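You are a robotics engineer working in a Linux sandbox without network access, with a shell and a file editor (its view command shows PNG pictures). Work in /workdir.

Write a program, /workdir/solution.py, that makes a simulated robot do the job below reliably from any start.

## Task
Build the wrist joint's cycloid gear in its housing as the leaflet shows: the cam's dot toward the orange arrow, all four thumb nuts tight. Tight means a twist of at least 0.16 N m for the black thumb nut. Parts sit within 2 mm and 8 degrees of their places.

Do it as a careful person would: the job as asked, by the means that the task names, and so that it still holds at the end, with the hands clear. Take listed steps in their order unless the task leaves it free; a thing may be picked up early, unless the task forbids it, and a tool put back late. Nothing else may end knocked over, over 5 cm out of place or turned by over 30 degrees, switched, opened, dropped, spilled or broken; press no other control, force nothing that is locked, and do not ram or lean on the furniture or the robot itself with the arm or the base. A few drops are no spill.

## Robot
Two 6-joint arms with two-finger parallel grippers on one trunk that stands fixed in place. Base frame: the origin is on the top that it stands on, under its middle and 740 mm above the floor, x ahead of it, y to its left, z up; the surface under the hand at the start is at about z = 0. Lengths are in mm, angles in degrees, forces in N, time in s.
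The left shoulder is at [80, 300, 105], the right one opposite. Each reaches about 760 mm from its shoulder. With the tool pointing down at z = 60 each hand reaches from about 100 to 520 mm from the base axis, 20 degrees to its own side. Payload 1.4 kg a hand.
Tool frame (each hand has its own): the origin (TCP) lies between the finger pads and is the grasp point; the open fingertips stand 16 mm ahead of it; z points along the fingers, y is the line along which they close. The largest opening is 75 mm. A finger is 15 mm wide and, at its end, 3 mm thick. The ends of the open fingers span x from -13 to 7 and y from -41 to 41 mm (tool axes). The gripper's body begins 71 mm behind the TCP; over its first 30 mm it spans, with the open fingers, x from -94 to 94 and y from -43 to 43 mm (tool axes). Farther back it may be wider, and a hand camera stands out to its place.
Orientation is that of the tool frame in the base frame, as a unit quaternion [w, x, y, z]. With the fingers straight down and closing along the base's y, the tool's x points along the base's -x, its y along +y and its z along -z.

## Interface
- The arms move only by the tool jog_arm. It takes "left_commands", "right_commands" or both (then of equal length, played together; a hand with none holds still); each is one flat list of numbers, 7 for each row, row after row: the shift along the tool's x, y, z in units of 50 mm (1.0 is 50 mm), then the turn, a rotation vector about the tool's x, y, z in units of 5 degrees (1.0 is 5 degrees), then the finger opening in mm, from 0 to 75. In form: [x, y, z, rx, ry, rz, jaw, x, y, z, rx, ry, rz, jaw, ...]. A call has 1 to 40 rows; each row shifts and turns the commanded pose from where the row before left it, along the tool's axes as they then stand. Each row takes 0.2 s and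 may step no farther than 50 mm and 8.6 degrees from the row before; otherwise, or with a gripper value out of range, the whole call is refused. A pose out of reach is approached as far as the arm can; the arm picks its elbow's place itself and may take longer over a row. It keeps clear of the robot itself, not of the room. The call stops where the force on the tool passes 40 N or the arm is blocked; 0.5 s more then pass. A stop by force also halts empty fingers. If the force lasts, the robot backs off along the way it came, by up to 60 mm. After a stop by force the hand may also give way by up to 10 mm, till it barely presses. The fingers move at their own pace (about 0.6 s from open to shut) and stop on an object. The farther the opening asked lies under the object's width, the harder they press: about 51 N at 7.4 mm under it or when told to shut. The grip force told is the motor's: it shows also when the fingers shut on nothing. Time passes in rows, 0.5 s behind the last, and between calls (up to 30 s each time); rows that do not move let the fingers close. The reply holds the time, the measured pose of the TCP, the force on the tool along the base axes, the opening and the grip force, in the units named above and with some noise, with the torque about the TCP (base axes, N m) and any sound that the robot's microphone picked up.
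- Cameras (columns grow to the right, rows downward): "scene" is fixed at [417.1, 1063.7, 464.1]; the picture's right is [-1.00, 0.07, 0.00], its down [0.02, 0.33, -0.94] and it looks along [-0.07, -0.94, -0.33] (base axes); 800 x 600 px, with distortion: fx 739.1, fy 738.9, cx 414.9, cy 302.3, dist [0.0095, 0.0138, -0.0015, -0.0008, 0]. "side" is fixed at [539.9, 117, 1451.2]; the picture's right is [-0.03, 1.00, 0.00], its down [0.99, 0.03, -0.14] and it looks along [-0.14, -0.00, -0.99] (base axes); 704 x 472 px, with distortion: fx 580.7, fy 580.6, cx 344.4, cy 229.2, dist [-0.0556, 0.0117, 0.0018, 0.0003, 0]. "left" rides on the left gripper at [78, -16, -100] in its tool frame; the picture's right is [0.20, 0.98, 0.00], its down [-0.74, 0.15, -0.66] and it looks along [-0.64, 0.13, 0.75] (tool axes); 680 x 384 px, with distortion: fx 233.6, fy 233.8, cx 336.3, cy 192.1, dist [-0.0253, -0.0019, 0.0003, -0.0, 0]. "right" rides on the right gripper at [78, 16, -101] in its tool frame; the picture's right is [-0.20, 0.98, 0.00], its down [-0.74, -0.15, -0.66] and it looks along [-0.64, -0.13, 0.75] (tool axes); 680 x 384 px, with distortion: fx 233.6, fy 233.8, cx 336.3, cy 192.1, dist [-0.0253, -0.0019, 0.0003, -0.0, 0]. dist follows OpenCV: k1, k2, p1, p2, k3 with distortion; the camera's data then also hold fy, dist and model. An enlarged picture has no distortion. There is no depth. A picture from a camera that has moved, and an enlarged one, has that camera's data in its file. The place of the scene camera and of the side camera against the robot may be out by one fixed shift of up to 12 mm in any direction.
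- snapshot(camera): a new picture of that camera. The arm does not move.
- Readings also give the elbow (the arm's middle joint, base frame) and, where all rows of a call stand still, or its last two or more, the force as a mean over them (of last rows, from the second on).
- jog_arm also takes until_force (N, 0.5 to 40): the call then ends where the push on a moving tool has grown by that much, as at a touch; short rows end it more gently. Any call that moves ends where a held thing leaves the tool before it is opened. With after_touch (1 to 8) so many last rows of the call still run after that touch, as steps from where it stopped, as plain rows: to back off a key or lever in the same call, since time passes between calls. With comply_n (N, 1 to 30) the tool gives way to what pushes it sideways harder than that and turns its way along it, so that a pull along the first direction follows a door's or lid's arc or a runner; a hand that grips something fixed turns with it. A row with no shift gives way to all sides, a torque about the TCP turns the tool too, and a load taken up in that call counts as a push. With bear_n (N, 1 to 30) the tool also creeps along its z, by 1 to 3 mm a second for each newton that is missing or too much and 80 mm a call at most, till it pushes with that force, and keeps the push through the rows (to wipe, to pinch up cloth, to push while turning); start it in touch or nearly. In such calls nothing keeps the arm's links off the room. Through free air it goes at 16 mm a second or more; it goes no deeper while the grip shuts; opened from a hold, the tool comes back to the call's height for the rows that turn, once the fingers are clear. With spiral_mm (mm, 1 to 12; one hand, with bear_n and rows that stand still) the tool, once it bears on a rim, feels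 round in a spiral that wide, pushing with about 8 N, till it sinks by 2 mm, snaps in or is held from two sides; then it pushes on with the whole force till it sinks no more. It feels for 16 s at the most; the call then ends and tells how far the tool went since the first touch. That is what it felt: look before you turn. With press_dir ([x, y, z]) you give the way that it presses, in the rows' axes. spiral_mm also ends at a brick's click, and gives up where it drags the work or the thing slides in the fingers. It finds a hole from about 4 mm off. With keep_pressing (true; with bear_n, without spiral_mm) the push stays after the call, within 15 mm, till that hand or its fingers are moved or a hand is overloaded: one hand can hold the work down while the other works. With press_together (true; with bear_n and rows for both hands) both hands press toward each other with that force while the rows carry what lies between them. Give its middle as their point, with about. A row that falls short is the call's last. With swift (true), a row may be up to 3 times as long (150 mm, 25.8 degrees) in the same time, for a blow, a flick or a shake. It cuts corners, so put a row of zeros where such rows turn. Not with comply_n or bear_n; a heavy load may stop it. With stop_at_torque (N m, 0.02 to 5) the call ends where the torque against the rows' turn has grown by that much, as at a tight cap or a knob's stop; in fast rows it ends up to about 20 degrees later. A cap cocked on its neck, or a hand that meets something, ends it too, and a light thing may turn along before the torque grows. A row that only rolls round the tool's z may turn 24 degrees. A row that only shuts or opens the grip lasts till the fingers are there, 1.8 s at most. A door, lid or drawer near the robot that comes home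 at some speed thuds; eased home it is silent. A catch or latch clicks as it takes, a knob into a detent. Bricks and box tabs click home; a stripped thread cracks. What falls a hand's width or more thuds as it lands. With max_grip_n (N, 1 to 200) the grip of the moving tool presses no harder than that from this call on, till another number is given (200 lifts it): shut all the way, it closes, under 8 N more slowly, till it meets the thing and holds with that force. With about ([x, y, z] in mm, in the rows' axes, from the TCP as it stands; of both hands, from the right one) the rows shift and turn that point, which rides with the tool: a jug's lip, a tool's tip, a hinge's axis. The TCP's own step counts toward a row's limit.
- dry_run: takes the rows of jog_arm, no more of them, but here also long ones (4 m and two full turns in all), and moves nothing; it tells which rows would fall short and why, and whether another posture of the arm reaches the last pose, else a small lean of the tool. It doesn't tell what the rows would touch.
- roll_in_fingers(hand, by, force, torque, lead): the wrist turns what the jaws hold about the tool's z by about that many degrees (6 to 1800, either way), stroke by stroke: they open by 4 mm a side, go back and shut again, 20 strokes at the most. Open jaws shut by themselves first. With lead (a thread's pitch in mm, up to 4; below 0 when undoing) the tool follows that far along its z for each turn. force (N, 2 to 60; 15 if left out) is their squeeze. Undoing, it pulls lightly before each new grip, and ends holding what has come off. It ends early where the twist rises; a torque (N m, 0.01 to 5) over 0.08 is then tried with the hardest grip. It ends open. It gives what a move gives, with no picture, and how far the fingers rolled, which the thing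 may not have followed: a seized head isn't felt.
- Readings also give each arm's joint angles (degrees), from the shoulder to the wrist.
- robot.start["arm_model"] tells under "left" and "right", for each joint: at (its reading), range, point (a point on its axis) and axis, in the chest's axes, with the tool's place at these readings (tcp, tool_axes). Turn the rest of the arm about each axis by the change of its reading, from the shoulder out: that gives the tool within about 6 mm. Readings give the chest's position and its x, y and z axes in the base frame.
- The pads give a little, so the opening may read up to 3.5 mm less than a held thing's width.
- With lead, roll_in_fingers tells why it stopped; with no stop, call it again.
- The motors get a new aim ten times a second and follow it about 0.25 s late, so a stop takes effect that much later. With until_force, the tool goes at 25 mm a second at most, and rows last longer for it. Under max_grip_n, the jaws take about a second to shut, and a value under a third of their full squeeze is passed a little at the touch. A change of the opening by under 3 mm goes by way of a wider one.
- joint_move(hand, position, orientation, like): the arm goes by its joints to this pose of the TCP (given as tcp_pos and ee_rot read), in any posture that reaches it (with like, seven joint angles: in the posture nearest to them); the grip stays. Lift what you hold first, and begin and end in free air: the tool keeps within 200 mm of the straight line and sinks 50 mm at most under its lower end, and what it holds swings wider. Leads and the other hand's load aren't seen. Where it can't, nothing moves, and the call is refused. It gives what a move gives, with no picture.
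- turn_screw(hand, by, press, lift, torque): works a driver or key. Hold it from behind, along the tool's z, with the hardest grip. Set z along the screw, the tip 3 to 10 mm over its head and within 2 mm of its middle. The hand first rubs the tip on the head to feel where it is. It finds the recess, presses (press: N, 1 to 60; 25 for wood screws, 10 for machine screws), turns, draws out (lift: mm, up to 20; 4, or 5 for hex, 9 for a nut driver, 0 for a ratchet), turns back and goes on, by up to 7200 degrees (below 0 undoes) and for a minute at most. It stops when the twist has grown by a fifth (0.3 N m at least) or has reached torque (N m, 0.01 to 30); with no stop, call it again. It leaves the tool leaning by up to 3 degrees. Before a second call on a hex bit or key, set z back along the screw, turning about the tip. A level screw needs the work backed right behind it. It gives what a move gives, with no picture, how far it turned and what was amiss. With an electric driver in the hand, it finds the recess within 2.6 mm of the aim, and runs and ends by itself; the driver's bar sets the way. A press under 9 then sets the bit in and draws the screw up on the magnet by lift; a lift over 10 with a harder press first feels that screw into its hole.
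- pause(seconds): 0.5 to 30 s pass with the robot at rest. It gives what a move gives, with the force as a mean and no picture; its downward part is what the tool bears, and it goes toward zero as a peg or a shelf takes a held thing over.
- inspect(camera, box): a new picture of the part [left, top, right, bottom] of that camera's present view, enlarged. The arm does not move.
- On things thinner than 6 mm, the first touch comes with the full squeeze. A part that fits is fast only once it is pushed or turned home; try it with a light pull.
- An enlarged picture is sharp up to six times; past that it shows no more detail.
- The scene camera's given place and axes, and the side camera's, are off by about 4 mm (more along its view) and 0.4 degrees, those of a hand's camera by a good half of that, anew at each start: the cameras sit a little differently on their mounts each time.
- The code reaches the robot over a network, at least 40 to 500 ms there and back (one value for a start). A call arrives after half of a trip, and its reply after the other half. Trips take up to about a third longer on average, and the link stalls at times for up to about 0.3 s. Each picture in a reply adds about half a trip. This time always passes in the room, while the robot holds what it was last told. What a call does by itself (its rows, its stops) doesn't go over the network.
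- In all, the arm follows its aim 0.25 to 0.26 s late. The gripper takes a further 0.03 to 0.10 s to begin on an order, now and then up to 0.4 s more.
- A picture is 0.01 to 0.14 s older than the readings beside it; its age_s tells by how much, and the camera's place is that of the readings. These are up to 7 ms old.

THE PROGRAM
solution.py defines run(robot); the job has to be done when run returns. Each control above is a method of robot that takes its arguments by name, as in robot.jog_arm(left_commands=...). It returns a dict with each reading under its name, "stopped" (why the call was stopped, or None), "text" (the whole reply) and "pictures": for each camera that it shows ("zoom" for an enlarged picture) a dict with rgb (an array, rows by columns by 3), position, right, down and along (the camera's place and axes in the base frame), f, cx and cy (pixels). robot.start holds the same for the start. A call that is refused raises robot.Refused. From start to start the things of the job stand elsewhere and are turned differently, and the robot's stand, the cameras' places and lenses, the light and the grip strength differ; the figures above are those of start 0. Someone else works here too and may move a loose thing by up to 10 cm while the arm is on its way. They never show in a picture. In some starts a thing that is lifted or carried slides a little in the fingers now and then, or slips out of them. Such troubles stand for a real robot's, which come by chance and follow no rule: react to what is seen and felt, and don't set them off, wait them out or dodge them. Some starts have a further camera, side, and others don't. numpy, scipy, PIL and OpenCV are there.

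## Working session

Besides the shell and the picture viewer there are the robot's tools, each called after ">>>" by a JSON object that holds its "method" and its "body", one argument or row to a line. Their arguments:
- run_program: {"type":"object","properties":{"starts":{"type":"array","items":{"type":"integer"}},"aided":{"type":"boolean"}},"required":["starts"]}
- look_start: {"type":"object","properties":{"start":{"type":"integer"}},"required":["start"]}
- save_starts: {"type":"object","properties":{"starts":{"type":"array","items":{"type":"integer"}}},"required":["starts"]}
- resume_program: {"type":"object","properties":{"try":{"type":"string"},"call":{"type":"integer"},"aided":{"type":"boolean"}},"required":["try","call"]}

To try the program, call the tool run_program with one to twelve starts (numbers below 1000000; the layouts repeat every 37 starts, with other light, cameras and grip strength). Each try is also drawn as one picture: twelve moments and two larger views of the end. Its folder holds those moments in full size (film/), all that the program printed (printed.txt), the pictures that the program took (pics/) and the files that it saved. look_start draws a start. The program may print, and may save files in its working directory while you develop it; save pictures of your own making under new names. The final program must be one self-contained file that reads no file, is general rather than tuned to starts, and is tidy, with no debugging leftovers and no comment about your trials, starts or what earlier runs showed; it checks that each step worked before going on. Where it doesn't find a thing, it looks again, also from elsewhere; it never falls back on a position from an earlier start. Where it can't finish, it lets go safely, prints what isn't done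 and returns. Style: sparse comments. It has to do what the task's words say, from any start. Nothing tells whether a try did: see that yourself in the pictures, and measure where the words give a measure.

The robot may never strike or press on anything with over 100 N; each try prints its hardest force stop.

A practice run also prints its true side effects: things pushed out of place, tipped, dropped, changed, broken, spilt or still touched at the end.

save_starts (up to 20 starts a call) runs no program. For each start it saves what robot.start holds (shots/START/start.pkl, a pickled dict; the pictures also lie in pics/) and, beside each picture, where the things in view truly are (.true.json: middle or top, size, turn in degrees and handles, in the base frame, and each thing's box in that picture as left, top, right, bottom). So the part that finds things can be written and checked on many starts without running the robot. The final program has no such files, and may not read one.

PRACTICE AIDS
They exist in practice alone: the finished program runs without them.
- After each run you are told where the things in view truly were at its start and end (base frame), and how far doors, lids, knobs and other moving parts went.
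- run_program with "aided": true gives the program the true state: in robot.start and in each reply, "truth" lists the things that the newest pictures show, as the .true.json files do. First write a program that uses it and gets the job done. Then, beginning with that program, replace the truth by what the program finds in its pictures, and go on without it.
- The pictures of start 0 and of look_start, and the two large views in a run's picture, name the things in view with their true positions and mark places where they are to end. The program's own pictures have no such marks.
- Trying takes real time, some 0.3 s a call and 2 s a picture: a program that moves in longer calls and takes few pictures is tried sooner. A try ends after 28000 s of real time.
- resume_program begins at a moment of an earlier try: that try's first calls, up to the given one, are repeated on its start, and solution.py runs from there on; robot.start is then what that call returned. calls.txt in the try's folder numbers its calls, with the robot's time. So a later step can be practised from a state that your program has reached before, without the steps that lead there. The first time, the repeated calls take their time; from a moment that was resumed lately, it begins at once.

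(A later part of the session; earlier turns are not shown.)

```bash
cd /workdir && cat mod/30_things.py mod/40_body.py mod/45_arm.py
```

```text
# ---------------------------------------------------------------- the things of the job

# The housing's frame: origin on top of its plate, x toward the arrow, y toward the leaflet.
PLATE_HEIGHT = 54.0
ECCENTRIC = 2.5
PINS = ring_of(8, 36.3)
STUDS = ring_of(4, 50.5 * np.sqrt(2), np.pi / 4)
DISC_PINS = ring_of(7, 18.6, np.pi / 7)
STUD_TOP = 50.15


def housing_shape():
    shape = Shape()
    shape.plate(63, -12, 0)
    shape.blocks.append(box_planes([-52, -52, -PLATE_HEIGHT], [52, 52, -12]))
    arrow = [(47.5, -6, 0), (59.5, 0, 0), (47.5, 6, 0)]
    for k in range(3):
        shape.line(arrow[k - 1], arrow[k], 2.0)
    for pin in PINS:
        shape.post(3.5, 0, 14.8, pin)
        shape.circle(3.5, 0, pin)
        shape.circle(2.3, 16, pin)
    for stud in STUDS:
        shape.post(7, 0, 29.75, stud)
        shape.post(2.9, 29.75, STUD_TOP - 1, stud)
        for radius, z in ((7, 0), (7, 29.75), (2.9, 29.75), (1.95, STUD_TOP)):
            shape.circle(radius, z, stud)
    shape.post(4.75, 0, 17.4, outline=False)
    shape.post(2.8, 17.4, 27)
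    shape.circle(4.75, 0, span=2.1)
    shape.circle(4.75, 17.4, span=2.1)
    shape.circle(1.6, 28)
    return shape


def roller_shape():
    shape = Shape()
    shape.post(7, 0, 14.8)
    for radius, z, side in ((7, 0, 0), (7, 14.8, 0), (5.87, 16, 0), (4.45, 16, 0), (3.7, 15.3, -1)):
        shape.circle(radius, z, side=side)
    return shape


def cam_shape():
    shape = Shape()
    shape.post(10.45, 0, 16.4)
    shape.post(9.35, 16.4, 18, outline=False)
    shape.circle(10.45, 0)
    shape.circle(10.45, 16.4, side=1)
    shape.circle(9.35, 18)
    shape.circle(2.45, 18, (6.35, 0))
    shape.circle(5.3, 18, (-ECCENTRIC, 0), span=2.24)
    shape.line((-ECCENTRIC - 3.3, -4.1, 18), (-ECCENTRIC - 3.3, 4.1, 18), 1.5)
    return shape


def disc_shape():
    shape = Shape()
    t = (np.arange(112) + 0.5) * 2 * np.pi / 112
    out = np.c_[unit(polar(36.3, t) - polar(8 * ECCENTRIC, 8 * t)), 0 * t]
    rim = np.c_[polar(36.3, t) - polar(ECCENTRIC, 8 * t), 0 * t] - 7.5 * out
    shape.curve(rim + 10 * UP, np.cross(UP, out))
    shape.curve(rim, np.cross(UP, out), out)
    shape.circle(10.85, 10)
    shape.post(26.3, 0, 10, outline=False)
    for pin in DISC_PINS:
        shape.post(8, 0, 10, unit(pin) * 23.3, outline=False)
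        shape.post(2.5, 10, 23.5, pin)
        shape.circle(2.5, 10, pin)
        shape.circle(1.5, 24.5, pin)
    return shape


def flange_shape():
    shape = Shape()
    shape.post(28, 0, 7)
    shape.post(11.85, 7, 10, outline=False)
    shape.post(9.4, 10, 38.7)
    for radius, z in ((28, 0), (28, 7), (11.85, 7), (11.85, 10), (9.4, 10), (7.95, 40.2)):
        shape.circle(radius, z)
    for hole in DISC_PINS:
        shape.circle(5.55, 7, hole)
    return shape


def bearing_shape():
    shape = Shape()
    shape.post(18, 0, 8.9)
    for radius, z, side in ((18, 0, 0), (18, 8.9, -1), (15.7, 9.8, 0), (12.05, 9.8, 0), (9.7, 8.9, 1)):
        shape.circle(radius, z, side=side)
    return shape


def cover_shape():
    shape = Shape()
    shape.plate(63, 0, 7)
    shape.post(22.4, 7, 21.6)
    for radius, z in ((22.4, 7), (22.4, 21.6), (10.35, 21.6)):
        shape.circle(radius, z)
    for hole in STUDS:
        shape.circle(3.4, 7, hole)
    return shape


def nut_shape():
    shape = Shape()
    shape.post(11.6, 5.5, 14.4)
    shape.post(6.8, 0, 5.5)
    for radius, z, side in ((6.8, 0, 0), (11.6, 5.5, 1), (11.35, 14.4, 0), (3.25, 14.4, 0)):
        shape.circle(radius, z, side=side)
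    return shape


@dataclass(eq=False)
class Kind:
    name: str
    shape: Shape
    colour: str
    radius: float
    height: float
    folds: int        # turns about its axis that leave it alike; 0 if it is round
    width: float      # between the fingers
    tips: tuple       # heights over its foot at which the fingertips may stand, the best first
    seats: list       # in the housing's frame
    mouth: float      # height of its foot over the plate where it first meets something


HOUSING = housing_shape()
CAM = Kind("cam", cam_shape(), "black", 10.5, 18, 1, 21, (5, 9), [shift(ECCENTRIC)], 28)
ROLLER = Kind("roller", roller_shape(), "gold", 7, 16, 0, 14, (3.5, 7), [shift(*pin) for pin in PINS], 16)
DISC = Kind("disc", disc_shape(), "orange", 31, 24.5, 7, 41.3, (13, 17.5), [shift(ECCENTRIC)], 18)
FLANGE = Kind("flange", flange_shape(), "blue", 28, 40.2, 7, 18.8, (22,), [shift(z=18)], 28)
BEARING = Kind("bearing", bearing_shape(), "red", 18, 10, 0, 36, (2,), [shift(z=28)], 58.2)
COVER = Kind("cover", cover_shape(), "white", 89, 21.6, 4, 44.8, (9.5,), [shift(z=29.75)], STUD_TOP)
NUT = Kind("thumb nut", nut_shape(), "black", 11.6, 14.4, 0, 23.2, (4.5,),
           [shift(*stud, 36.75) for stud in STUDS], STUD_TOP)
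KINDS = [CAM, ROLLER, DISC, FLANGE, BEARING, COVER, NUT]


@dataclass(eq=False)
class Thing:
    kind: Kind
    pose: np.ndarray
    seat: int = None


# ---------------------------------------------------------------- the robot's body

LINKS = [(2, (0, 0, 0)), (1, (20, 0, 105)), (1, (0, 0, 264)), (1, (-60, 0, 245)), (0, (0, 0, 74)), (2, (0, 0, 35.3))]
FLANGE_TO_TCP = (44, 0, 131)
LOWEST = np.array([-140, -80, 12, -87, -70, -116]) * DEG
HIGHEST = np.array([140, 115, 170, 87, 70, 116]) * DEG
READY = np.array([0, -35, 100, 85, 0, 0]) * DEG
# A finger at steps along the tool's z: how far it flares toward -x and how thick it is.
FINGER = [(16, -5.5, 3), (9, -11, 4), (2, -16.5, 5.5), (-9, -25, 7.5), (-20, -35, 11), (-31, -45, 16), (-43, -61, 21),
          (-55, -94, 27)]


def frames(q, base):
    """The poses of the six links and of the tool, stacked on the third axis from the end."""
    T, out = shift(*base), []
    for k, (axis, offset) in enumerate(LINKS):
        T = T @ shift(*offset) @ spin(axis, q[..., k])
        out.append(T)
    return np.stack(out + [T @ shift(*FLANGE_TO_TCP)], -3)


def solve(T, base):
    """The joint angles for tool poses, with the elbow up; NaN where out of reach."""
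    wrist = (T @ shift(-44, 0, -166.3))[..., :3, 3] - base
    turn = np.arctan2(wrist[..., 1], wrist[..., 0])
    M = spin(2, -turn) @ T
    swing = np.arcsin(np.clip(-M[..., 1, 2], -1, 1))
    pitch = np.arctan2(M[..., 0, 2], M[..., 2, 2]) % (2 * np.pi)
    roll = yaw_of(spin(0, -swing) @ spin(1, -pitch) @ M)
    out, up = norm(wrist[..., :2], axis=-1) - 20 - 74 * np.sin(pitch), wrist[..., 2] - 105 - 74 * np.cos(pitch)
    upper, fore = 264.0, np.hypot(245, 60)
    cosine = (out ** 2 + up ** 2 - upper ** 2 - fore ** 2) / (2 * upper * fore)
    bend = np.arccos(np.where(abs(cosine) <= 1, cosine, np.nan))
    shoulder = np.arctan2(out, up) - np.arctan2(fore * np.sin(bend), upper + fore * np.cos(bend))
    elbow = bend + np.arctan2(60, 245)
    return np.stack([turn, shoulder, elbow, pitch - shoulder - elbow, swing, roll], -1)


def body_balls(side, jaw):
    """Balls that fill the arm: rows of link number, centre and radius."""
    balls = [(1, 0, 0, z, 44) for z in (130, 195, 264)] + [(2, -45, 0, 50, 46)]
    balls += [(2, -60, 0, z, 42) for z in (105, 150, 200, 245)]
    balls += [(3, 0, 0, 35, 38), (3, -55, 0, 74, 45), (4, 0, 0, 0, 40), (4, 0, 0, 35, 36)]
    balls += [(6, -44, 0, -105, 36), (6, -80, 0, -102, 20), (6, 86, -18 * side, -109, 19)]
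    balls += [(6, x, -side * (x + 40) / 8, -112, 10) for x in (0, 20, 40, 60)]
    balls += [(6, x, y, -80, 18) for x in (-80, -42, -5) for y in (-30, 30)]
    for z, flare, thick in FINGER:
        radius = thick / 2
        for x in np.linspace(flare + radius, 7 - radius, 4):
            balls += [(6, x, way * (jaw / 2 + radius), min(z, 16 - radius), radius) for way in (-1, 1)]
    return np.array(balls, float)


def hand_shape(jaw):
    """What the hand hides from its own camera, in the tool's frame."""
    shape = Shape()
    shape.blocks.append(box_planes([-96, -jaw / 2 - 40, -92], [13, jaw / 2 + 40, -60]))
    for (z0, x0, t0), (z1, x1, t1) in zip([FINGER[k] for k in (0, 3, 5)], [FINGER[k] for k in (3, 5, 7)]):
        for way in (-1, 1):
            flare, back = unit(np.array([z1 - z0, 0, x0 - x1])), unit(np.array([0, way * (z0 - z1), t1 - t0]))
            shape.blocks.append(np.array([
                [1, 0, 0, -8], [0, 0, 1, -z0 - 1], [0, 0, -1, z1 - 6], [0, -way, 0, jaw / 2 - 0.3],
                [*flare, -flare @ (x0, 0, z0) - 1], [*back, -back @ (0, way * (jaw / 2 + t0), z0) - 1]]))
    return shape


def fingertip_shape():
    """The outlines of the wide open fingertips, in the tool's frame."""
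    shape = Shape()
    for way in (-1, 1):
        for a, b in (((6.5, 40.3, 14), (6.5, 44.1, -7)), ((-5.5, 37.8, 14), (-26.4, 38.8, -7)),
                     ((5, 37.5, 13.8), (-3, 37.5, 13.8)), ((6.7, 38.1, 13.8), (6.7, 40.2, 13.8))):
            shape.line(np.multiply(a, (1, way, 1)), np.multiply(b, (1, way, 1)), 1.2)
    return shape


def distance_to(shape, points):
    """How far points in a shape's frame are from its solids; less than the truth near a block's corners."""
    nearest = np.full(len(points), np.inf)
    for x, y, radius, bottom, top in shape.posts:
        out = np.hypot(points[:, 0] - x, points[:, 1] - y) - radius
        over = np.maximum(bottom - points[:, 2], points[:, 2] - top)
        nearest = np.minimum(nearest, np.hypot(out.clip(0), over.clip(0)) + np.maximum(out, over).clip(None, 0))
    for planes in shape.blocks:
        nearest = np.minimum(nearest, (points @ planes[:, :3].T + planes[:, 3]).max(1))
    return nearest


def leaflet_shape():
    """The leaflet on its stand; the origin is the middle of its lower edge."""
    shape = Shape()
    slope = np.array([0, np.sin(30 * DEG), np.cos(30 * DEG)])
    corners = [np.array([x, 0, 3]) + slope * up for x, up in ((-210, 0), (210, 0), (210, 297), (-210, 297))]
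    for k in range(4):
        shape.line(corners[k - 1], corners[k], 8.0)
    shape.blocks.append(np.r_[box_planes([-209, 0, -5], [209, 175, 258]), [[0, -slope[2], slope[1], -1.0]]])
    return shape


def solid(posts=(), boxes=()):
    shape = Shape()
    shape.posts, shape.blocks = list(posts), [box_planes(*box) for box in boxes]
    return shape


FINGERTIPS = fingertip_shape()
LEAFLET = leaflet_shape()
LEAFLET_PLACE = shift(0, 145, -PLATE_HEIGHT)
WALL = solid(boxes=[([-2000, 362, -100], [2000, 900, 2000])])
POLE = [(solid([(0, 0, 54, 0, 50), (0, 0, 44, 0, 115)]), np.eye(4)),
        (solid([(0, 0, 26, 0, 900)]), shift(-4, 0, 100) @ spin(1, -18.6 * DEG))]
ARM_FOOT = solid([(0, 0, 44, 0, 60), (5, 0, 56, 55, 150)], [([-38, -103, -5], [38, 103, 4])])
HOUSING_FOOT = solid(boxes=[([-58, -58, -54], [58, 58, -49]), ([-77, -12, -54], [77, 12, -45])])
HOUSING_BULK = solid(boxes=[([-64, -64, -54], [64, 64, 30])], posts=[(*stud, 4, 30, 52) for stud in STUDS])


# ---------------------------------------------------------------- one arm

class Arm:
    """Joint angles are those of the motors; poses are true ones, by way of the calibration."""

    # Doubts about the joints' zeros, the foot's place and the camera's seat.
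    DOUBT = np.r_[np.array([3, 2, 3, 4, 4, 3]) * DEG, 12, 12, 12, [0.3 * DEG] * 3, 2.3, 2.3, 2.3]

    def __init__(self, robot, name):
        self.robot, self.name, self.side = robot, name, 1 if name == "left" else -1
        self.foot = np.array([60.0, 300.0 * self.side, 0.0])
        self.read(robot.start)
        self.lens = Picture(robot.start["pictures"][name])
        self.told_mount = inv(self.told) @ self.lens.told
        self.aim, self.jaw = self.told, 75.0
        self.error = np.zeros(15)
        self.sightings, self.fingertips = [], None
        self.certainty = np.eye(15)
        self.load, self.hold = None, None
        self.rest = np.array([-10 * self.side, -35, 70, 75, 0, 0]) * DEG
        self.tone = None

    def read(self, reply):
        w, x, y, z = reply[self.name + "_ee_rot"]
        self.told = shift(*reply[self.name + "_tcp_pos"])
        self.told[:3, :3] = Rotation.from_quat([x, y, z, w]).as_matrix()
        angles = np.array(reply[self.name + "_joint angles"], float) * DEG
        rough = (angles[[0, 1, 3, 4, 5, 6]] - [0, 0, 0, 0, np.pi / 2, 0]) * np.where([1, 0, 0, 0, 1, 1], -self.side, 1)
        exact = solve(self.told, self.foot)
        self.q = exact if abs(exact - rough).max() < 0.5 * DEG else rough
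        self.width = float(reply[self.name + "_grip_width"])
        self.force = np.array(reply[self.name + "_force"], float)
        self.torque = np.array(reply[self.name + "_torque"], float)
        self.reply = reply  #dev

    def frames(self, q, error=None):
        error = self.error if error is None else error
        return frames(q + error[:6], self.foot + error[6:9])

    def tool(self, q=None):
        return self.frames(self.q if q is None else q)[..., 6, :, :]

    def mount(self, error=None):
        return self.told_mount @ motion((self.error if error is None else error)[9:])

    def camera(self, q=None, error=None):
        return self.frames(self.q if q is None else q, error)[..., 6, :, :] @ self.mount(error)

    def joints(self, T, spare=0.0):
        """The joint angles for tool poses; NaN where one is out of reach or nearer than spare to a limit."""
        q = solve(T, self.foot + self.error[6:9]) - self.error[:6]
        with np.errstate(invalid="ignore"):
            fine = ((q > LOWEST + spare) & (q < HIGHEST - spare)).all(-1) & (q[..., 2] > 17 * DEG + spare)
        return np.where(fine[..., None], q, np.nan)

    def aimed(self):
        q = solve(self.aim, self.foot)
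        return self.q if np.isnan(q).any() else q

    def held_pose(self):
        return self.tool() @ self.hold

    def calibrate(self, housing):
        """Fits the arm's errors to all that its camera has seen of the housing and the fingertips."""
        q = np.array([s[0] for s in self.sightings])
        seen = np.array([s[1] for s in self.sightings])
        whiten = np.array([s[2] for s in self.sightings])

        def misfit(error):
            gaps = inv(housing) @ self.camera(q, error) @ seen
            steps = np.c_[Rotation.from_matrix(gaps[:, :3, :3]).as_rotvec(), gaps[:, :3, 3]]
            rest = [error / self.DOUBT]
            if self.fingertips is not None:
                rest.append(apply(self.mount(error), self.fingertips) / 0.25)
            return np.r_[np.einsum("nij,nj->ni", whiten, steps).ravel(), np.concatenate(rest)]

        for round_ in range(5):
            gaps = misfit(self.error)
            J = np.array([misfit(self.error + step * 1e-4) - gaps for step in np.diag(self.DOUBT)]).T / 1e-4
            weight = np.ones(len(gaps))
            if round_ > 1:
                weight[:6 * len(q)] = np.repeat(1 / (1 + (gaps[:6 * len(q)].reshape(-1, 6) ** 2).sum(1) / 20), 6)
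            self.certainty = J.T @ (J * weight[:, None])
            self.error = self.error - self.DOUBT * np.linalg.solve(self.certainty, J.T @ (weight * gaps))
        log("calib", self.name, len(q), self.error[:6] / DEG, self.error[6:9], self.error[9:12] / DEG, self.error[12:], "chi", norm(gaps[:6 * len(q)].reshape(-1, 6), axis=1)[-8:])  #dev

    def learn(self, fit, housing):
        """Takes in a sighting of the housing from where the arm stands."""
        seen = inv(self.camera()) @ fit.pose
        lever = apply(inv(fit.pose), self.frames(self.q)[4, :3, 3])
        sway = np.r_[np.eye(3), np.cross(lever, np.eye(3)).T] * 0.08 * DEG
        doubt = np.linalg.inv(fit.information + 1e-6 * np.eye(6)) + sway @ sway.T + np.diag([0, 0, 0, 0.1, 0.1, 0.1])
        self.sightings.append((self.q, seen, np.linalg.inv(np.linalg.cholesky(doubt))))
        self.calibrate(housing)

    # ---- pictures

    def picture(self, reply, name):
        self.read(reply)
        picture = Picture(reply["pictures"][name])
        picture.place = self.camera()
        picture.hand = (hand_shape(self.load.kind.width if self.load else self.width), inv(self.mount()))
        return picture

    def snapshot(self):
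        return self.picture(self.robot.snapshot(camera=self.name), self.name)

    def zoom(self, points):
        """An enlarged picture that takes in these points."""
        size = np.array([self.lens.width, self.lens.height])
        uv = self.lens.pixels(apply(inv(self.camera()), points)).clip(0, size)
        half = size * np.clip((np.ptp(uv, axis=0) / size).max(), 1 / 6, 1) / 2
        middle = np.clip((uv.min(0) + uv.max(0)) / 2, half, size - half)
        box = np.rint(np.r_[middle - half, middle + half]).astype(int).tolist()
        return self.picture(self.robot.inspect(camera=self.name, box=box), "zoom")

    # ---- moves

    def rows(self, path):
        """The rows that lead the commanded pose through these joint angles, and where they end."""
        poses = np.r_[[self.aim], frames(np.array(path), self.foot)[:, 6]]
        steps = np.array([step_of(T) for T in inv(poses[:-1]) @ poses[1:]])
        rows = np.c_[steps[:, 3:] / 50, steps[:, :3] / DEG / 5, np.full(len(steps), self.jaw)]
        return rows.ravel().tolist(), poses[-1]

    def play(self, path, **options):
        """Runs through joint angles, a row for each; tells why it was stopped, if it was."""
        for first in range(0, len(path), 40):
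            rows, end = self.rows(path[first:first + 40])
            try:
                reply = self.robot.jog_arm(**{self.name + "_commands": rows}, **options)
            except self.robot.Refused as refusal:
                raise Trouble(f"a move was refused: {refusal}")
            self.read(reply)
            cut_short = reply["stopped"] or ("out of reach" in reply["text"] and "out of reach")
            self.aim = self.told if cut_short else end
            odd(reply)  #dev
            if cut_short:
                return cut_short
        return None

    def paced(self, corners, pace):
        """Joint angles along straight joint moves, at most pace mm a row, with a soft start and end."""
        fine = np.vstack([corners[:1]] + [np.linspace(a, b, 3 + int(abs(b - a).max() / DEG))[1:]
                                          for a, b in zip(corners, corners[1:])])
        T = frames(fine, self.foot)[:, 6]
        turned = Rotation.from_matrix((inv(T[:-1]) @ T[1:])[:, :3, :3]).magnitude()
        cost = np.maximum(norm(np.diff(T[:, :3, 3], axis=0), axis=1), turned / DEG * 5.6) / pace
        cost = np.r_[0, np.cumsum(cost + 1e-9)]
        for count in range(1, 999):
            strides = np.minimum(np.minimum(np.arange(count), np.arange(count)[::-1]) * 0.35 + 0.35, 1)
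            if strides.sum() >= cost[-1]:
                break
        marks = np.cumsum(strides) / strides.sum() * cost[-1]
        return np.array([np.interp(marks, cost, column) for column in fine.T]).T

    def move(self, corners, pace=45.0):
        stopped = self.play(self.paced(np.vstack([self.aimed(), corners]), pace))
        if stopped:
            raise Trouble(f"the {self.name} arm was stopped: {stopped}")

    def line(self, goal, pace=18.0, start=None):
        """Moves the tool straight to a pose, keeping what the aim now has over the readings."""
        start = self.tool(self.aimed()) if start is None else start
        step = step_of(inv(start) @ goal)
        path = self.joints(np.array([start @ motion(step * t) for t in np.linspace(0, 1, 7)[1:]]))
        if np.isnan(path[-1]).any():
            raise Trouble(f"the {self.name} arm cannot reach there")
        self.move(path[~np.isnan(path[:, 0])], pace)

    def settle(self, goal, within=0.5, point=(0, 0, 8)):
        """Nudges the aim till the readings put a point of the tool where the goal has it."""
        wanted = self.joints(goal)
        for _ in range(3):
            miss = apply(goal, point) - apply(self.tool(), point)
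            if norm(miss * (1, 1, 0.6)) < within or np.isnan(wanted).any():
                return
            self.move([np.clip(self.aimed() + 0.8 * (wanted - self.q), LOWEST - DEG, HIGHEST + DEG)])

    def grip(self, opening):
        self.jaw = float(np.clip(opening, 0, 75))
        self.play([self.aimed()])
```

```bash
cd /workdir && cat mod/50_sight.py mod/60_room.py mod/70_eyes.py; cat dev/x_survey.py dev/dv.py
```

```text
# ---------------------------------------------------------------- colours

def chroma(picture):
    """Per pixel: log of red over green, log of green over blue, log of green."""
    if "chroma" not in picture.cache:
        red, green, blue = cv2.split(np.log(cv2.GaussianBlur(picture.rgb.astype("f"), (0, 0), 0.8) + 8))
        picture.cache["chroma"] = np.dstack([red - green, green - blue, green])
    return picture.cache["chroma"]


def pixel_grid(picture, step):
    return np.mgrid[step // 2:picture.height:step, step // 2:picture.width:step].transpose(1, 2, 0)[..., ::-1]


def table_tone(picture):
    """The chroma of the blue table top, which tells this camera's colour cast."""
    uv = pixel_grid(picture, 6).reshape(-1, 2)
    spots = picture.on_level(uv, 0)
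    values = chroma(picture)[uv[:, 1], uv[:, 0]]
    values = values[(norm(spots[:, :2] - (300, 0), axis=1) < 450) & (values[:, 2] > 4.1)]
    usual = np.array([-0.15, -0.17])
    values = values[norm(values[:, :2] - usual, axis=1) < 0.18]
    if len(values) < 60:
        return np.r_[usual, 4.8]
    seeds = values[::len(values) // 60, :2]
    near = norm(values[:, :2] - seeds[:, None], axis=2) < 0.03
    return np.median(values[near[(near.sum(1) * np.exp(-12 * seeds.sum(1))).argmax()]], axis=0)


def colours(picture, tone):
    warm, yellow, light = cv2.split((chroma(picture) - tone).astype("f"))
    grey = (abs(warm - 0.13) < 0.13) & (abs(yellow - 0.13) < 0.15)
    return {"table": (abs(warm) < 0.06) & (abs(yellow) < 0.07) & (light > -0.7),
            "gold": (yellow > 0.33) & (yellow > 1.4 * warm) & (warm > 0.14),
            "orange": (warm > 0.36) & (yellow > 0.5 * warm) & (yellow < 1.35 * warm),
            "red": (warm > 0.27) & (yellow < 0.55 * warm),
            "blue": (warm < -0.08) & (yellow < -0.09),
            "black": grey & (light < -0.55),
            "white": grey & (warm > 0.1) & (light > 0.05)}


def patches(mask, least=4):
    """The connected patches of a mask: their centres, their areas and a rim of pixels round each."""
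    count, labels, stats, centres = cv2.connectedComponentsWithStats(mask.astype("u1"))
    for k in range(1, count):
        left, top, width, height, area = stats[k]
        if area >= least:
            window = np.s_[max(top - 7, 0):top + height + 7, max(left - 7, 0):left + width + 7]
            away = cv2.distanceTransform((labels[window] != k).astype("u1"), cv2.DIST_L2, 3)
            rim = np.zeros(mask.shape, bool)
            rim[window] = (away > 3) & (away < 7)
            yield centres[k], area, rim


def housing_guesses(picture):
    """Poses of the housing that put its arrow on an orange patch, the likeliest first."""
    masks = colours(picture, table_tone(picture))
    found = []
    for centre, area, rim in patches(masks["orange"], 3):
        spot = picture.on_level([centre], PLATE_HEIGHT)[0]
        ray = apply(inv(picture.place), spot)
        size = area * ray[2] ** 3 / picture.f ** 2 / (picture.place[2, 3] - PLATE_HEIGHT)
        if 8 < size < 200 and norm(spot[:2]) < 750 and masks["white"][rim].mean() > 0.25:
            poses = [upright(*spot, yaw) @ shift(-51.5) for yaw in np.arange(0, 360, 4) * DEG]
            found += scan(picture, HOUSING, poses, 12, size=70)[:2]
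    return sorted(found, key=lambda item: -item[0])


# ---------------------------------------------------------------- what stands where

class Room:
    def __init__(self, arms):
        self.arms = arms
        self.housing = None
        self.leaflet = None
        self.things = []

    def loose(self, kind=None):
        held = [arm.load for arm in self.arms]
        return [t for t in self.things if t.seat is None and t not in held and kind in (None, t.kind)]

    def built(self, kind=None):
        return [t for t in self.things if t.seat is not None and kind in (None, t.kind)]

    def balls(self, arm, q, jaw, load=None):
        """The centres and radii of an arm's balls, with those of a (shape, hold) in its fingers."""
        balls = body_balls(arm.side, jaw)
        if load:
            points = apply(load[1], load[0].samples[::5, :3])
            balls = np.r_[balls, np.c_[np.full(len(points), 6), points, np.ones(len(points))]]
        links = arm.frames(q)[:, :, :3]
        centres = np.empty((len(q), len(balls), 3))
        for link in range(1, 7):
            own = balls[:, 0] == link
            centres[:, own] = balls[own, 1:4] @ links[:, link, :, :3].swapaxes(1, 2) + links[:, link, None, :, 3]
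        return centres, balls[:, 4], balls[:, 0]

    def arm_bulk(self, arm, links=range(7)):
        centres, radii, link = self.balls(arm, arm.q[None], arm.width)
        return solid([(x, y, r, z - r, z + r) for (x, y, z), r, k in zip(centres[0], radii, link)
                      if r > 9 and k in links])

    def fixtures(self):
        """The solids that stay put, each with its pose and the berth to give it."""
        found = [(shape, pose, 10) for shape, pose in POLE]
        found += [(ARM_FOOT, shift(*arm.foot + arm.error[6:9]), 4) for arm in self.arms]
        if self.housing is not None:
            found += [(WALL, self.housing, 5), (HOUSING_FOOT, self.housing, 0)]
            unseen = [self.housing @ LEAFLET_PLACE @ shift(x, -10) for x in (-70, 70)]
            found += [(LEAFLET, pose, 5) for pose in (unseen if self.leaflet is None else [self.leaflet])]
        return found

    def screens(self, arm, but=None):
        """What may hide a thing from an arm's camera, besides its own hand."""
        found = [(shape, pose) for shape, pose, _ in self.fixtures()]
        found += [(self.arm_bulk(other, range(3 if other is arm else 7)), np.eye(4)) for other in self.arms]
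        found += [(t.kind.shape, t.pose) for t in self.things if t is not but and t is not arm.load]
        if arm.load and arm.load is not but:
            found.append((arm.load.kind.shape, arm.held_pose()))
        return found + [(HOUSING, self.housing)] * (self.housing is not None and but is not HOUSING)

    def clearance(self, arm, q, jaw, load=None, but=None, enough=60.0):
        """How far the arm keeps from everything, for each row of joint angles; the other arm is at rest."""
        centres, radii, link = self.balls(arm, np.atleast_2d(q), jaw, load)
        gaps = np.minimum(centres[..., 2] - radii, enough)
        solids = [(shape, pose, berth, None) for shape, pose, berth in self.fixtures()]
        solids += [(t.kind.shape, t.pose, 0, t.kind.radius + t.kind.height)
                   for t in self.things if t is not but and t is not arm.load]
        if self.housing is not None:
            solids.append((HOUSING, self.housing, 0, 105))
        for shape, pose, berth, bound in solids:
            if bound:
                near = norm(centres - pose[:3, 3], axis=-1) - radii - bound < gaps.min(1, keepdims=True)
            else:
                near = np.broadcast_to(radii > 3 if shape is WALL else link > 1, gaps.shape)
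            rows, columns = np.nonzero(near)
            if len(rows):
                away = distance_to(shape, apply(inv(pose), centres[near])) - radii[columns] - berth
                gaps[near] = np.minimum(gaps[near], away)
        big = radii > 7
        other = self.arms[arm is self.arms[0]]
        there, sizes, _ = self.balls(other, other.rest[None], 75)
        for mine, theirs, size, berth in ((big, there[:, sizes > 7], sizes[sizes > 7], 20),
                                          (big & (link == 6), centres[:, link < 3], radii[link < 3], 0)):
            apart = norm(centres[:, mine, None] - theirs[:, None], axis=-1) - radii[mine, None] - size - berth
            gaps[:, mine] = np.minimum(gaps[:, mine], apart.min(-1))
        return gaps.min(1)

    def route(self, arm, goal, berth, rng):
        """Corners of a short way in joint space that keeps a berth, less only near its ends."""
        load = (arm.load.kind.shape, arm.hold) if arm.load else None
        jaw = max(arm.jaw, arm.width)
        ends = np.array([arm.aimed(), goal])
        end_gaps = self.clearance(arm, ends, jaw, load)
        end_tools = arm.tool(ends)
        weights = np.array([1, 1, 0.8, 0.7, 0.6, 0.5])

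        def free(q):
            away = norm(arm.tool(q)[:, None, :3, 3] - end_tools[:, :3, 3], axis=-1)
            needed = np.minimum(berth, (end_gaps - 1 - 0.15 * end_gaps.clip(0) + 0.08 * away).min(1))
            return self.clearance(arm, q, jaw, load, enough=berth + 1) >= needed

        def passable(a, b):
            return free(np.linspace(a, b, 3 + int(norm((b - a) * weights) / DEG / 1.2))).all()

        if passable(*ends):
            return ends[1:]
        raised = np.vstack([arm.joints(shift(z=rise) @ end_tools @ spin(1, -lean * DEG))
                            for rise, lean in ((30, 0), (60, 0), (60, 12), (110, 15), (170, 30))])
        nodes = np.r_[ends, raised[~np.isnan(raised[:, 0])]]
        checked = {}
        for spread in (0.1, 0.25, 0.5):
            blend = rng.random((40, 1))
            extra = ends[0] + blend * (ends[1] - ends[0])
            extra[:, 1:4] += rng.random((40, 1)) * (READY[1:4] - extra[:, 1:4])
            extra = np.clip(extra + rng.normal(0, spread, extra.shape), LOWEST, HIGHEST)
            extra = extra[(extra[:, 2] > 25 * DEG) & (extra[:, 1:4].sum(1) < 3.6)]
            nodes = np.r_[nodes, extra[free(extra)]]
            lengths = norm((nodes[:, None] - nodes) * weights, axis=-1) + 0.05
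            for _ in range(60):
                for edge, good in checked.items():
                    if not good:
                        lengths[edge] = lengths[edge[::-1]] = np.inf
                before = dijkstra(lengths, indices=1, return_predecessors=True)[1]
                if before[0] < 0:
                    break
                way = [0]
                while way[-1] != 1:
                    way.append(before[way[-1]])
                for edge in zip(way, way[1:]):
                    if edge not in checked:
                        checked[edge] = passable(*nodes[list(edge)])
                    if not checked[edge]:
                        break
                else:
                    return nodes[way[1:]]
        raise Trouble(f"no free way for the {arm.name} arm")


# ---------------------------------------------------------------- getting about and looking

def cage(pose, radius, height):
    """Points round an upright cylinder."""
    return apply(pose, np.c_[np.tile(ring_of(8, radius), (2, 1)), np.repeat([0, height], 8)])


def tilted(pose, angle):
    return [pose @ spin(0, a * angle) @ spin(1, b * angle) for a in (0, -1, 1) for b in (0, -1, 1)]


def best_fit(picture, shape, guesses, spread, reach, others=(), expected=None):
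    fits = [refine([picture], shape, pose, spread, reach, others, expected) for _, pose in guesses]
    return max(fits, key=lambda fit: fit.quality * fit.count / (fit.count + 15), default=Fit(np.eye(4)))


class Scout:
    """Moves the arms through free air, calibrates them and keeps the map of the room."""

    def __init__(self, robot):
        self.arms = [Arm(robot, name) for name in ("left", "right")]
        self.room = Room(self.arms)
        self.rng = np.random.default_rng(0)
        self.cells = np.c_[np.mgrid[-200:850:25, -850:851:25].reshape(2, -1).T, np.zeros(42 * 69)]
        self.looks = np.zeros(len(self.cells))
        self.bare = np.zeros(len(self.cells), bool)
        self.dismissed = []

    def go(self, arm, q, berth=22.0):
        for other in self.arms:
            if other is not arm and abs(other.q - other.rest).max() > 3 * DEG:
                other.move(self.room.route(other, other.rest, 25.0, self.rng))
        arm.move(self.room.route(arm, q, berth, self.rng))

    def viewpoints(self, arm, count, berth, lowest=100.0):
        """Random postures in free air with the camera looking down."""
        low, high = np.array([[-125, -45, 40, 35, -30, -110], [125, 60, 135, 84, 30, 110]]) * DEG
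        q = self.rng.uniform(low, high, (count, 6))
        tools, cameras = arm.tool(q), arm.camera(q)
        fine = (tools[:, 2, 3] > lowest) & (tools[:, 2, 3] < 300) & (cameras[:, 2, 2] < -0.4) & (tools[:, 0, 3] > -30)
        return q[fine], lambda some: self.room.clearance(arm, some, 75, enough=berth + 1) >= berth

    def in_view(self, arm, q, points, jaw=75):
        """For each posture, which points the camera has in its picture and clear of the hand."""
        back = inv(arm.tool(q))
        local = points @ back[:, :3, :3].swapaxes(1, 2) + back[:, None, :3, 3]
        seen = apply(inv(arm.mount()), local)
        shown = arm.lens.inside(arm.lens.pixels(seen), 12) & (seen[..., 2] > 50)
        shown[shown] = ~hand_shape(jaw).hides(local[shown], arm.mount()[:3, 3])
        return shown

    # ---- the housing

    def fit_housing(self, arm, guess, span):
        """Finds the housing in an enlarged picture, up to span from the guess."""
        picture = arm.zoom(cage(guess @ shift(z=-12), 85 + 0.6 * span, 62))
        toward = unit(guess[:3, 3] - picture.place[:3, 3])
        poses = [guess]
        if span > 15:
            poses = [shift(*toward * far * span) @ pose @ spin(2, yaw * DEG)
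                     for far in (0, -0.4, 0.4) for pose in tilted(guess, 4 * DEG) for yaw in (0, -4, 4)]
        others = [(shape, pose) for shape, pose in POLE] + [(t.kind.shape, t.pose) for t in self.room.built()]
        guesses = scan(picture, HOUSING, poses, span, others, size=130)[:5]
        fit = best_fit(picture, HOUSING, guesses, [0.1, 0.1, 0.1, 30, 30, 30], 4, others)
        log("housing", arm.name, fit.quality, fit.count, step_of(inv(guess) @ fit.pose) / [DEG, DEG, DEG, 1, 1, 1], show("housing", picture, (HOUSING, fit.pose, others)))  #dev
        return fit if fit.quality > 0.55 and fit.count > 200 else None

    def find_housing(self):
        for inward, lean in ((20, 0), (40, 0), (5, 0), (30, 15), (55, 10)):
            for arm in self.arms:
                self.go(arm, READY + np.array([-inward * arm.side, 0, 0, -lean, 0, 0]) * DEG)
                for _, guess in housing_guesses(arm.snapshot())[:2]:
                    fit = self.fit_housing(arm, guess, 25)
                    if fit and norm(apply(fit.pose, [51.5, 0, 0]) - apply(guess, [51.5, 0, 0])) < 60:
                        self.room.housing = upright(*fit.pose[:2, 3], PLATE_HEIGHT, yaw_of(fit.pose))
                        self.take_in(arm, fit)
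                        return arm
        raise Trouble("the housing was not found")

    def take_in(self, arm, fit):
        """Learns from a sighting, then moves the room's frame so that the arms' feet are where they belong."""
        arm.learn(fit, self.room.housing)
        known = [a for a in self.arms if a.sightings]
        for _ in range(3):
            rows, gaps = [], []
            for a in known:
                x, y, _ = a.foot + a.error[6:9]
                rows += [np.array(row) / a.DOUBT[k] for row, k in (([1, 0, -y], 6), ([0, 1, x], 7), ([0, 0, 1], 0))]
                gaps += list((a.error / a.DOUBT)[[6, 7, 0]])
            x, y, yaw = -np.linalg.lstsq(np.array(rows), np.array(gaps), rcond=None)[0]
            self.room.housing = upright(x, y, 0, yaw) @ self.room.housing
            for a in known:
                a.error[6:9] = apply(upright(x, y, 0, yaw), a.foot + a.error[6:9]) - a.foot
                a.error[0] += yaw
                a.calibrate(self.room.housing)

    def find_fingertips(self, arm):
        tool = arm.tool()
        picture = arm.zoom(apply(tool, [(x, y, z) for x, z in ((16, 20), (-30, -12)) for y in (-52, 52)]))
        picture.hand = None
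        guesses = scan(picture, FINGERTIPS, [tool @ shift(z=z) for z in (0, -3, 3)], 8, size=300)
        fit = best_fit(picture, FINGERTIPS, guesses, [0.006, 0.006, 0.006, 2.5, 2.5, 2.5], 1.2, expected=tool)
        log("tips", arm.name, fit.quality, (inv(tool) @ fit.pose)[:3, 3], show("tips", picture, (FINGERTIPS, fit.pose)))  #dev
        if fit.quality > 0.75:
            arm.fingertips = (inv(picture.place) @ fit.pose)[:3, 3]

    def telling_view(self, arm):
        """The posture from which a look at the housing tells most about the arm's errors."""
        housing = self.room.housing
        q, clear = self.viewpoints(arm, 12000, 35.0 if len(arm.sightings) > 2 else 50.0, 125.0)
        eyes = arm.camera(q)[:, :3, 3] - housing[:3, 3]
        q = q[(norm(eyes, axis=1) < 430) & (unit(eyes)[:, 2] > 0.45)]
        q = q[self.in_view(arm, q, cage(housing, 72, 25)).mean(1) > 0.85][:250]
        q = q[clear(q)] if len(q) else q
        if len(q) == 0:
            raise Trouble(f"the {arm.name} camera has no view of the housing")
        seen = inv(arm.camera(q)) @ housing
        J = []
        for step in np.diag(arm.DOUBT):
            gaps = inv(housing) @ arm.camera(q, arm.error + 0.01 * step) @ seen
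            J.append(np.c_[Rotation.from_matrix(gaps[:, :3, :3]).as_rotvec() / (0.2 * DEG), gaps[:, :3, 3] / 0.7] * 100)
        J = np.stack(J, -1)
        gain = np.linalg.slogdet(arm.certainty + J.swapaxes(1, 2) @ J)[1] * bool(arm.sightings)
        return q[(gain - 0.5 * norm(q - arm.q, axis=1) + self.rng.normal(0, 0.1, len(q))).argmax()]

    def calibrate(self, arm):
        """Gives the wide pictures taken on the way, each with the joint angles it was taken at."""
        views = []
        for _ in range(14):
            if len(arm.sightings) >= 6:
                return views
            try:
                self.go(arm, self.telling_view(arm), 35.0)
            except Trouble:
                continue
            if arm.fingertips is None:
                self.find_fingertips(arm)
            span = (60, 35, 25, 16)[len(arm.sightings)] if len(arm.sightings) < 4 else 10
            fit = self.fit_housing(arm, self.room.housing, span)
            if fit:
                self.take_in(arm, fit)
                views.append((arm, arm.q, arm.snapshot()))
        raise Trouble(f"the {arm.name} arm could not be calibrated")

    def find_leaflet(self, views):
        pictures = []
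        for arm, q, picture in views:
            picture.place = arm.camera(q)
            pictures.append(picture)
        others = [(HOUSING_BULK, self.room.housing), *POLE]
        usual = self.room.housing @ LEAFLET_PLACE

        def match(pose):
            total = 0.0
            for picture in pictures:
                _, uv, normals = outline(picture, LEAFLET, pose, others)
                bins = np.rint(np.arctan2(normals[:, 1], normals[:, 0]) / np.pi * 12).astype(int) % 12
                u, v = np.rint(uv / 2 - 0.25).astype(int).T
                total += sum(picture.edge_maps(0.5)[b][y, x] - 0.15 for b, x, y in zip(bins, u, v))
            return total

        pose = usual
        for steps in ([shift(0, y) for y in range(-36, 37, 4)], [shift(x) for x in range(-100, 101, 4)]) * 2:
            pose = max((pose @ step for step in steps), key=match)
        fit = refine(pictures, LEAFLET, pose, [0.01, 0.01, 0.02, 10, 10, 5], 5, others)
        log("leaflet", fit.quality, fit.count, step_of(inv(usual) @ fit.pose) / [DEG, DEG, DEG, 1, 1, 1], show("leaf", pictures[-1], (LEAFLET, fit.pose, others)))  #dev
        if fit.quality > 0.4:
            self.room.leaflet = fit.pose

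    def set_up(self):
        for arm in self.arms:
            arm.move([READY + [-10 * DEG * arm.side, 0, 0, 0, 0, 0], arm.rest])
        first = self.find_housing()
        self.find_leaflet(self.calibrate(first) + self.calibrate(self.arms[first is self.arms[0]]))

    # ---- loose parts

    def identify(self, arm, kinds, spot, span, but=None):
        """Looks closely at a spot of the table; gives the kind and fit of the part that stands there."""
        radius, height = max(kind.radius for kind in kinds), max(kind.height for kind in kinds)
        picture = arm.zoom(cage(shift(*spot[:2]), radius + span + 3, height))
        others = self.room.screens(arm, but)
        best = (None, Fit(np.eye(4)))
        for kind in kinds:
            yaws = np.arange(0, 360 / kind.folds, min(12, 130 / kind.radius)) if kind.folds else [0]
            poses = [upright(*spot[:2], 0, yaw * DEG) for yaw in yaws]
            guesses = scan(picture, kind.shape, poses, span, others, size=50 + kind.radius * 1.5, keep=2)
            guesses = [(score, grounded(picture, pose, kind)) for score, pose in guesses[:4]]
            fit = best_fit(picture, kind.shape, guesses, [0.006, 0.006, 0.2, 8, 8, 2], 1 + kind.radius / 25, others)
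            log("  ident", kind.name, fit.quality, fit.count, fit.pose[:3, 3], yaw_of(fit.pose) / DEG, show(kind.name, picture, (kind.shape, fit.pose, others)))  #dev
            whole = len(kind.shape.edges(apply(inv(fit.pose), picture.place[:3, 3]))[0])
            if fit.quality > max(0.68, best[1].quality) and fit.count > 0.45 * whole:
                best = (kind, fit)
        return best

    def notice(self, arm):
        """Takes a wide picture and brings the map up to date with it."""
        picture, room = arm.snapshot(), self.room
        tone = table_tone(picture)
        masks = colours(picture, tone)
        big = [(shape, pose) for shape, pose in room.screens(arm, HOUSING) if not any(shape is k.shape for k in KINDS)]
        big.append((HOUSING_BULK, room.housing))
        grid = pixel_grid(picture, 4)
        spots = picture.on_level(grid.reshape(-1, 2), 6)
        eye = picture.place[:3, 3]
        free = (norm(spots - eye, axis=1) < min(620, 3.2 * eye[2])) & (spots[:, 0] > -220)
        free[free] = unhidden(picture, spots[free], big + [(arm.load.kind.shape, arm.held_pose())] if arm.load else big)
        free = cv2.erode(free.reshape(grid.shape[:2]).astype("u1"), np.ones((3, 3), "u1"))
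        free = cv2.resize(free, (picture.width, picture.height), interpolation=cv2.INTER_NEAREST) > 0

        def share(mask, points):
            uv = np.rint(picture.project(points)).astype(int)
            shown = picture.inside(uv, 0) & (apply(inv(picture.place), points)[..., 2] > 20)
            return shown & mask[uv[..., 1].clip(0, picture.height - 1), uv[..., 0].clip(0, picture.width - 1)]

        around = self.cells[:, None] + np.c_[ring_of(4, 9), [0, 16, 0, 16]]
        self.looks += share(free, around).all(1)
        self.bare |= share(free & masks["table"], around).all(1)
        for thing in room.loose():
            kind = thing.kind
            points = np.vstack([cage(thing.pose, kind.radius * part, kind.height * 0.9) for part in (0.3, 0.6, 0.85)])
            if share(free & masks["table"], points).mean() > 0.85:
                log("gone", kind.name, thing.pose[:3, 3])  #dev
                room.things.remove(thing)
        for colour in ("gold", "orange", "blue", "red", "black", "white"):
            kinds = [kind for kind in KINDS if kind.colour == colour]
            for centre, area, rim in patches(masks[colour] & free):
                kind = kinds[0]
                spot = picture.on_level([centre], min(kind.height / 2, 9))[0]
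                ray = apply(inv(picture.place), spot)
                size = area * ray[2] ** 3 / norm(ray) / picture.f ** 2 / (np.pi * kind.radius ** 2)
                known = any(norm(t.pose[:2, 3] - spot[:2]) < (t.kind.radius * 0.9 + 7) for t in room.loose())
                tried = sum(c == colour and norm(s - spot) < 20 for c, s in self.dismissed)
                if known or tried > 1 or not 0.07 < size < 3.5 or (masks["table"] & rim).sum() < 0.4 * (free & rim).sum():
                    continue
                kind, fit = self.identify(arm, kinds, spot, 8 + kind.radius * 0.6)
                log("blob", colour, spot, size, kind and kind.name)  #dev
                if kind:
                    self.enter(kind, fit.pose)
                else:
                    self.dismissed.append((colour, spot))

    def enter(self, kind, pose):
        """Puts a part on the map, in the stead of any that was thought to be there."""
        room = self.room
        for thing in room.loose():
            if norm(thing.pose[:2, 3] - pose[:2, 3]) < max(kind.radius, thing.kind.radius) * 0.65 + 4:
                room.things.remove(thing)
        room.things.append(Thing(kind, upright(*pose[:2, 3], 0, yaw_of(pose))))

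    def missing(self):
        return [kind for kind in KINDS if sum(t.kind is kind for t in self.room.things) < len(kind.seats)]

    def survey(self, done, views=24):
        """Looks over the table from new places till done() holds."""
        room = self.room
        local = apply(inv(room.housing), self.cells)
        reach = np.min([norm(self.cells - arm.foot, axis=1) for arm in self.arms], 0)
        worth = np.exp(-((local[:, 0] / 520) ** 4 + (local[:, 1] / 330) ** 4)) * (reach < 780)
        for shape, pose, _ in room.fixtures() + [(HOUSING_BULK, room.housing, 0)]:
            worth[distance_to(shape, apply(inv(pose), self.cells + UP)) < 0] = 0
        cells = self.cells[worth > 0.01] + 6 * UP
        for _ in range(views):
            if done():
                return
            wanted = (worth * 0.15 ** self.looks)[worth > 0.01]
            options = []
            for arm in self.arms:
                q, clear = self.viewpoints(arm, 900, 30.0)
                eyes = arm.camera(q)[:, :3, 3]
                shown = self.in_view(arm, q, cells) & (norm(cells - eyes[:, None], axis=-1) < 2.6 * eyes[:, 2:].clip(0, 210))
                order = np.argsort(-(shown @ wanted))[:40]
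                for k in order[clear(q[order])][:14]:
                    open_ = shown[k].copy()
                    for shape, pose in [(HOUSING_BULK, room.housing)] + [f[:2] for f in room.fixtures()]:
                        open_ &= ~shape.hides(apply(inv(pose), cells), apply(inv(pose), eyes[k]))
                    options.append((wanted[open_].sum() / (4 + norm(q[k] - arm.q)), arm, q[k]))
            _, arm, q = max(options, key=lambda option: option[0])
            try:
                self.go(arm, q)
            except Trouble:
                continue
            self.notice(arm)
            log("survey", arm.name, q / DEG, [k.name for k in self.missing()])  #dev


def grounded(picture, pose, kind):
    """Slides a pose along the line of sight till it stands on the table."""
    ray = apply(pose, UP * kind.height / 2) - picture.place[:3, 3]
    return shift(*-ray * pose[2, 3] / ray[2]) @ pose


def run(robot):
    s=Scout(robot); s.set_up(); t1=_NOW[0]
    s.survey(lambda: not s.missing(), 14)
    print('t',t1,_NOW[0],'cpu',round(_t.process_time()-_T0),'missing',[k.name for k in s.missing()],len(s.room.things),'dismissed',len(s.dismissed))
    _p.dump(dict(H=s.room.housing,L=s.room.leaflet,err=[a.error for a in s.arms],things=[(t.kind.name,t.pose) for t in s.room.things],bare=s.bare),open('map.pkl','wb'))
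import glob,json,pickle,sys,os,time
import numpy as np, cv2
def load(upto=99):
    src=''.join(open(f).read() for f in sorted(glob.glob('/workdir/mod/*.py')) if int(os.path.basename(f)[:2])<=upto)
    open('/tmp/sol_%d.py'%upto,'w').write(src); sys.path.insert(0,'/tmp')
    return __import__('sol_%d'%upto)
np.set_printoptions(precision=2,suppress=True,linewidth=200)
def pdata(base):
    p=json.load(open(base+'.json')); p['rgb']=cv2.imread(base+'.png')[:,:,::-1].copy(); return p
def draw(S,pic,items,sc=1,gain=1.0,crop=None):
    im=cv2.resize(pic.rgb[:,:,::-1],None,fx=sc,fy=sc,interpolation=cv2.INTER_CUBIC)
    if gain!=1: im=(255*(im/255.)**(1/gain)).astype('u1')
    allu=[]
    for it,col in zip(items,[(0,0,255),(0,255,0),(255,0,255),(0,255,255)]*20):
        _,uv,_=S.outline(pic,*it); allu.append(uv)
        for u in uv: cv2.circle(im,tuple(int(x) for x in ((u+.5)*sc-.5)*16),16,col,-1,cv2.LINE_AA,4)
    if crop and len(allu[0]):
        u=allu[0]*sc; c=(u.min(0)+u.max(0))/2; w=np.ptp(u,axis=0).max()*.62
        M=np.array([[crop/2/w,0,crop/2-c[0]*crop/2/w],[0,crop/2/w,crop/2-c[1]*crop/2/w]]); im=cv2.warpAffine(im,M,(crop,crop),flags=cv2.INTER_CUBIC)
    return im
def sheet(ims,cols,out='/workdir/v/a.png'):
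    H=max(i.shape[0] for i in ims);W=max(i.shape[1] for i in ims)
    ims=[cv2.copyMakeBorder(i,0,H-i.shape[0],0,W-i.shape[1],0) for i in ims]
    while len(ims)%cols: ims.append(ims[0]*0)
    cv2.imwrite(out,np.vstack([np.hstack(ims[i:i+cols]) for i in range(0,len(ims),cols)]))
def label(im,s): cv2.putText(im,s,(3,14),0,.5,(0,255,255),1); return im
def truth(i):
    T=[]
    for f in sorted(glob.glob(f'/workdir/shots/{i%37}/pics/*.true.json')):
        for t in json.load(open(f))['things']:
            if not any(u['name']==t['name'] and u['centre']==t['centre'] for u in T): T.append(t)
    return T
```

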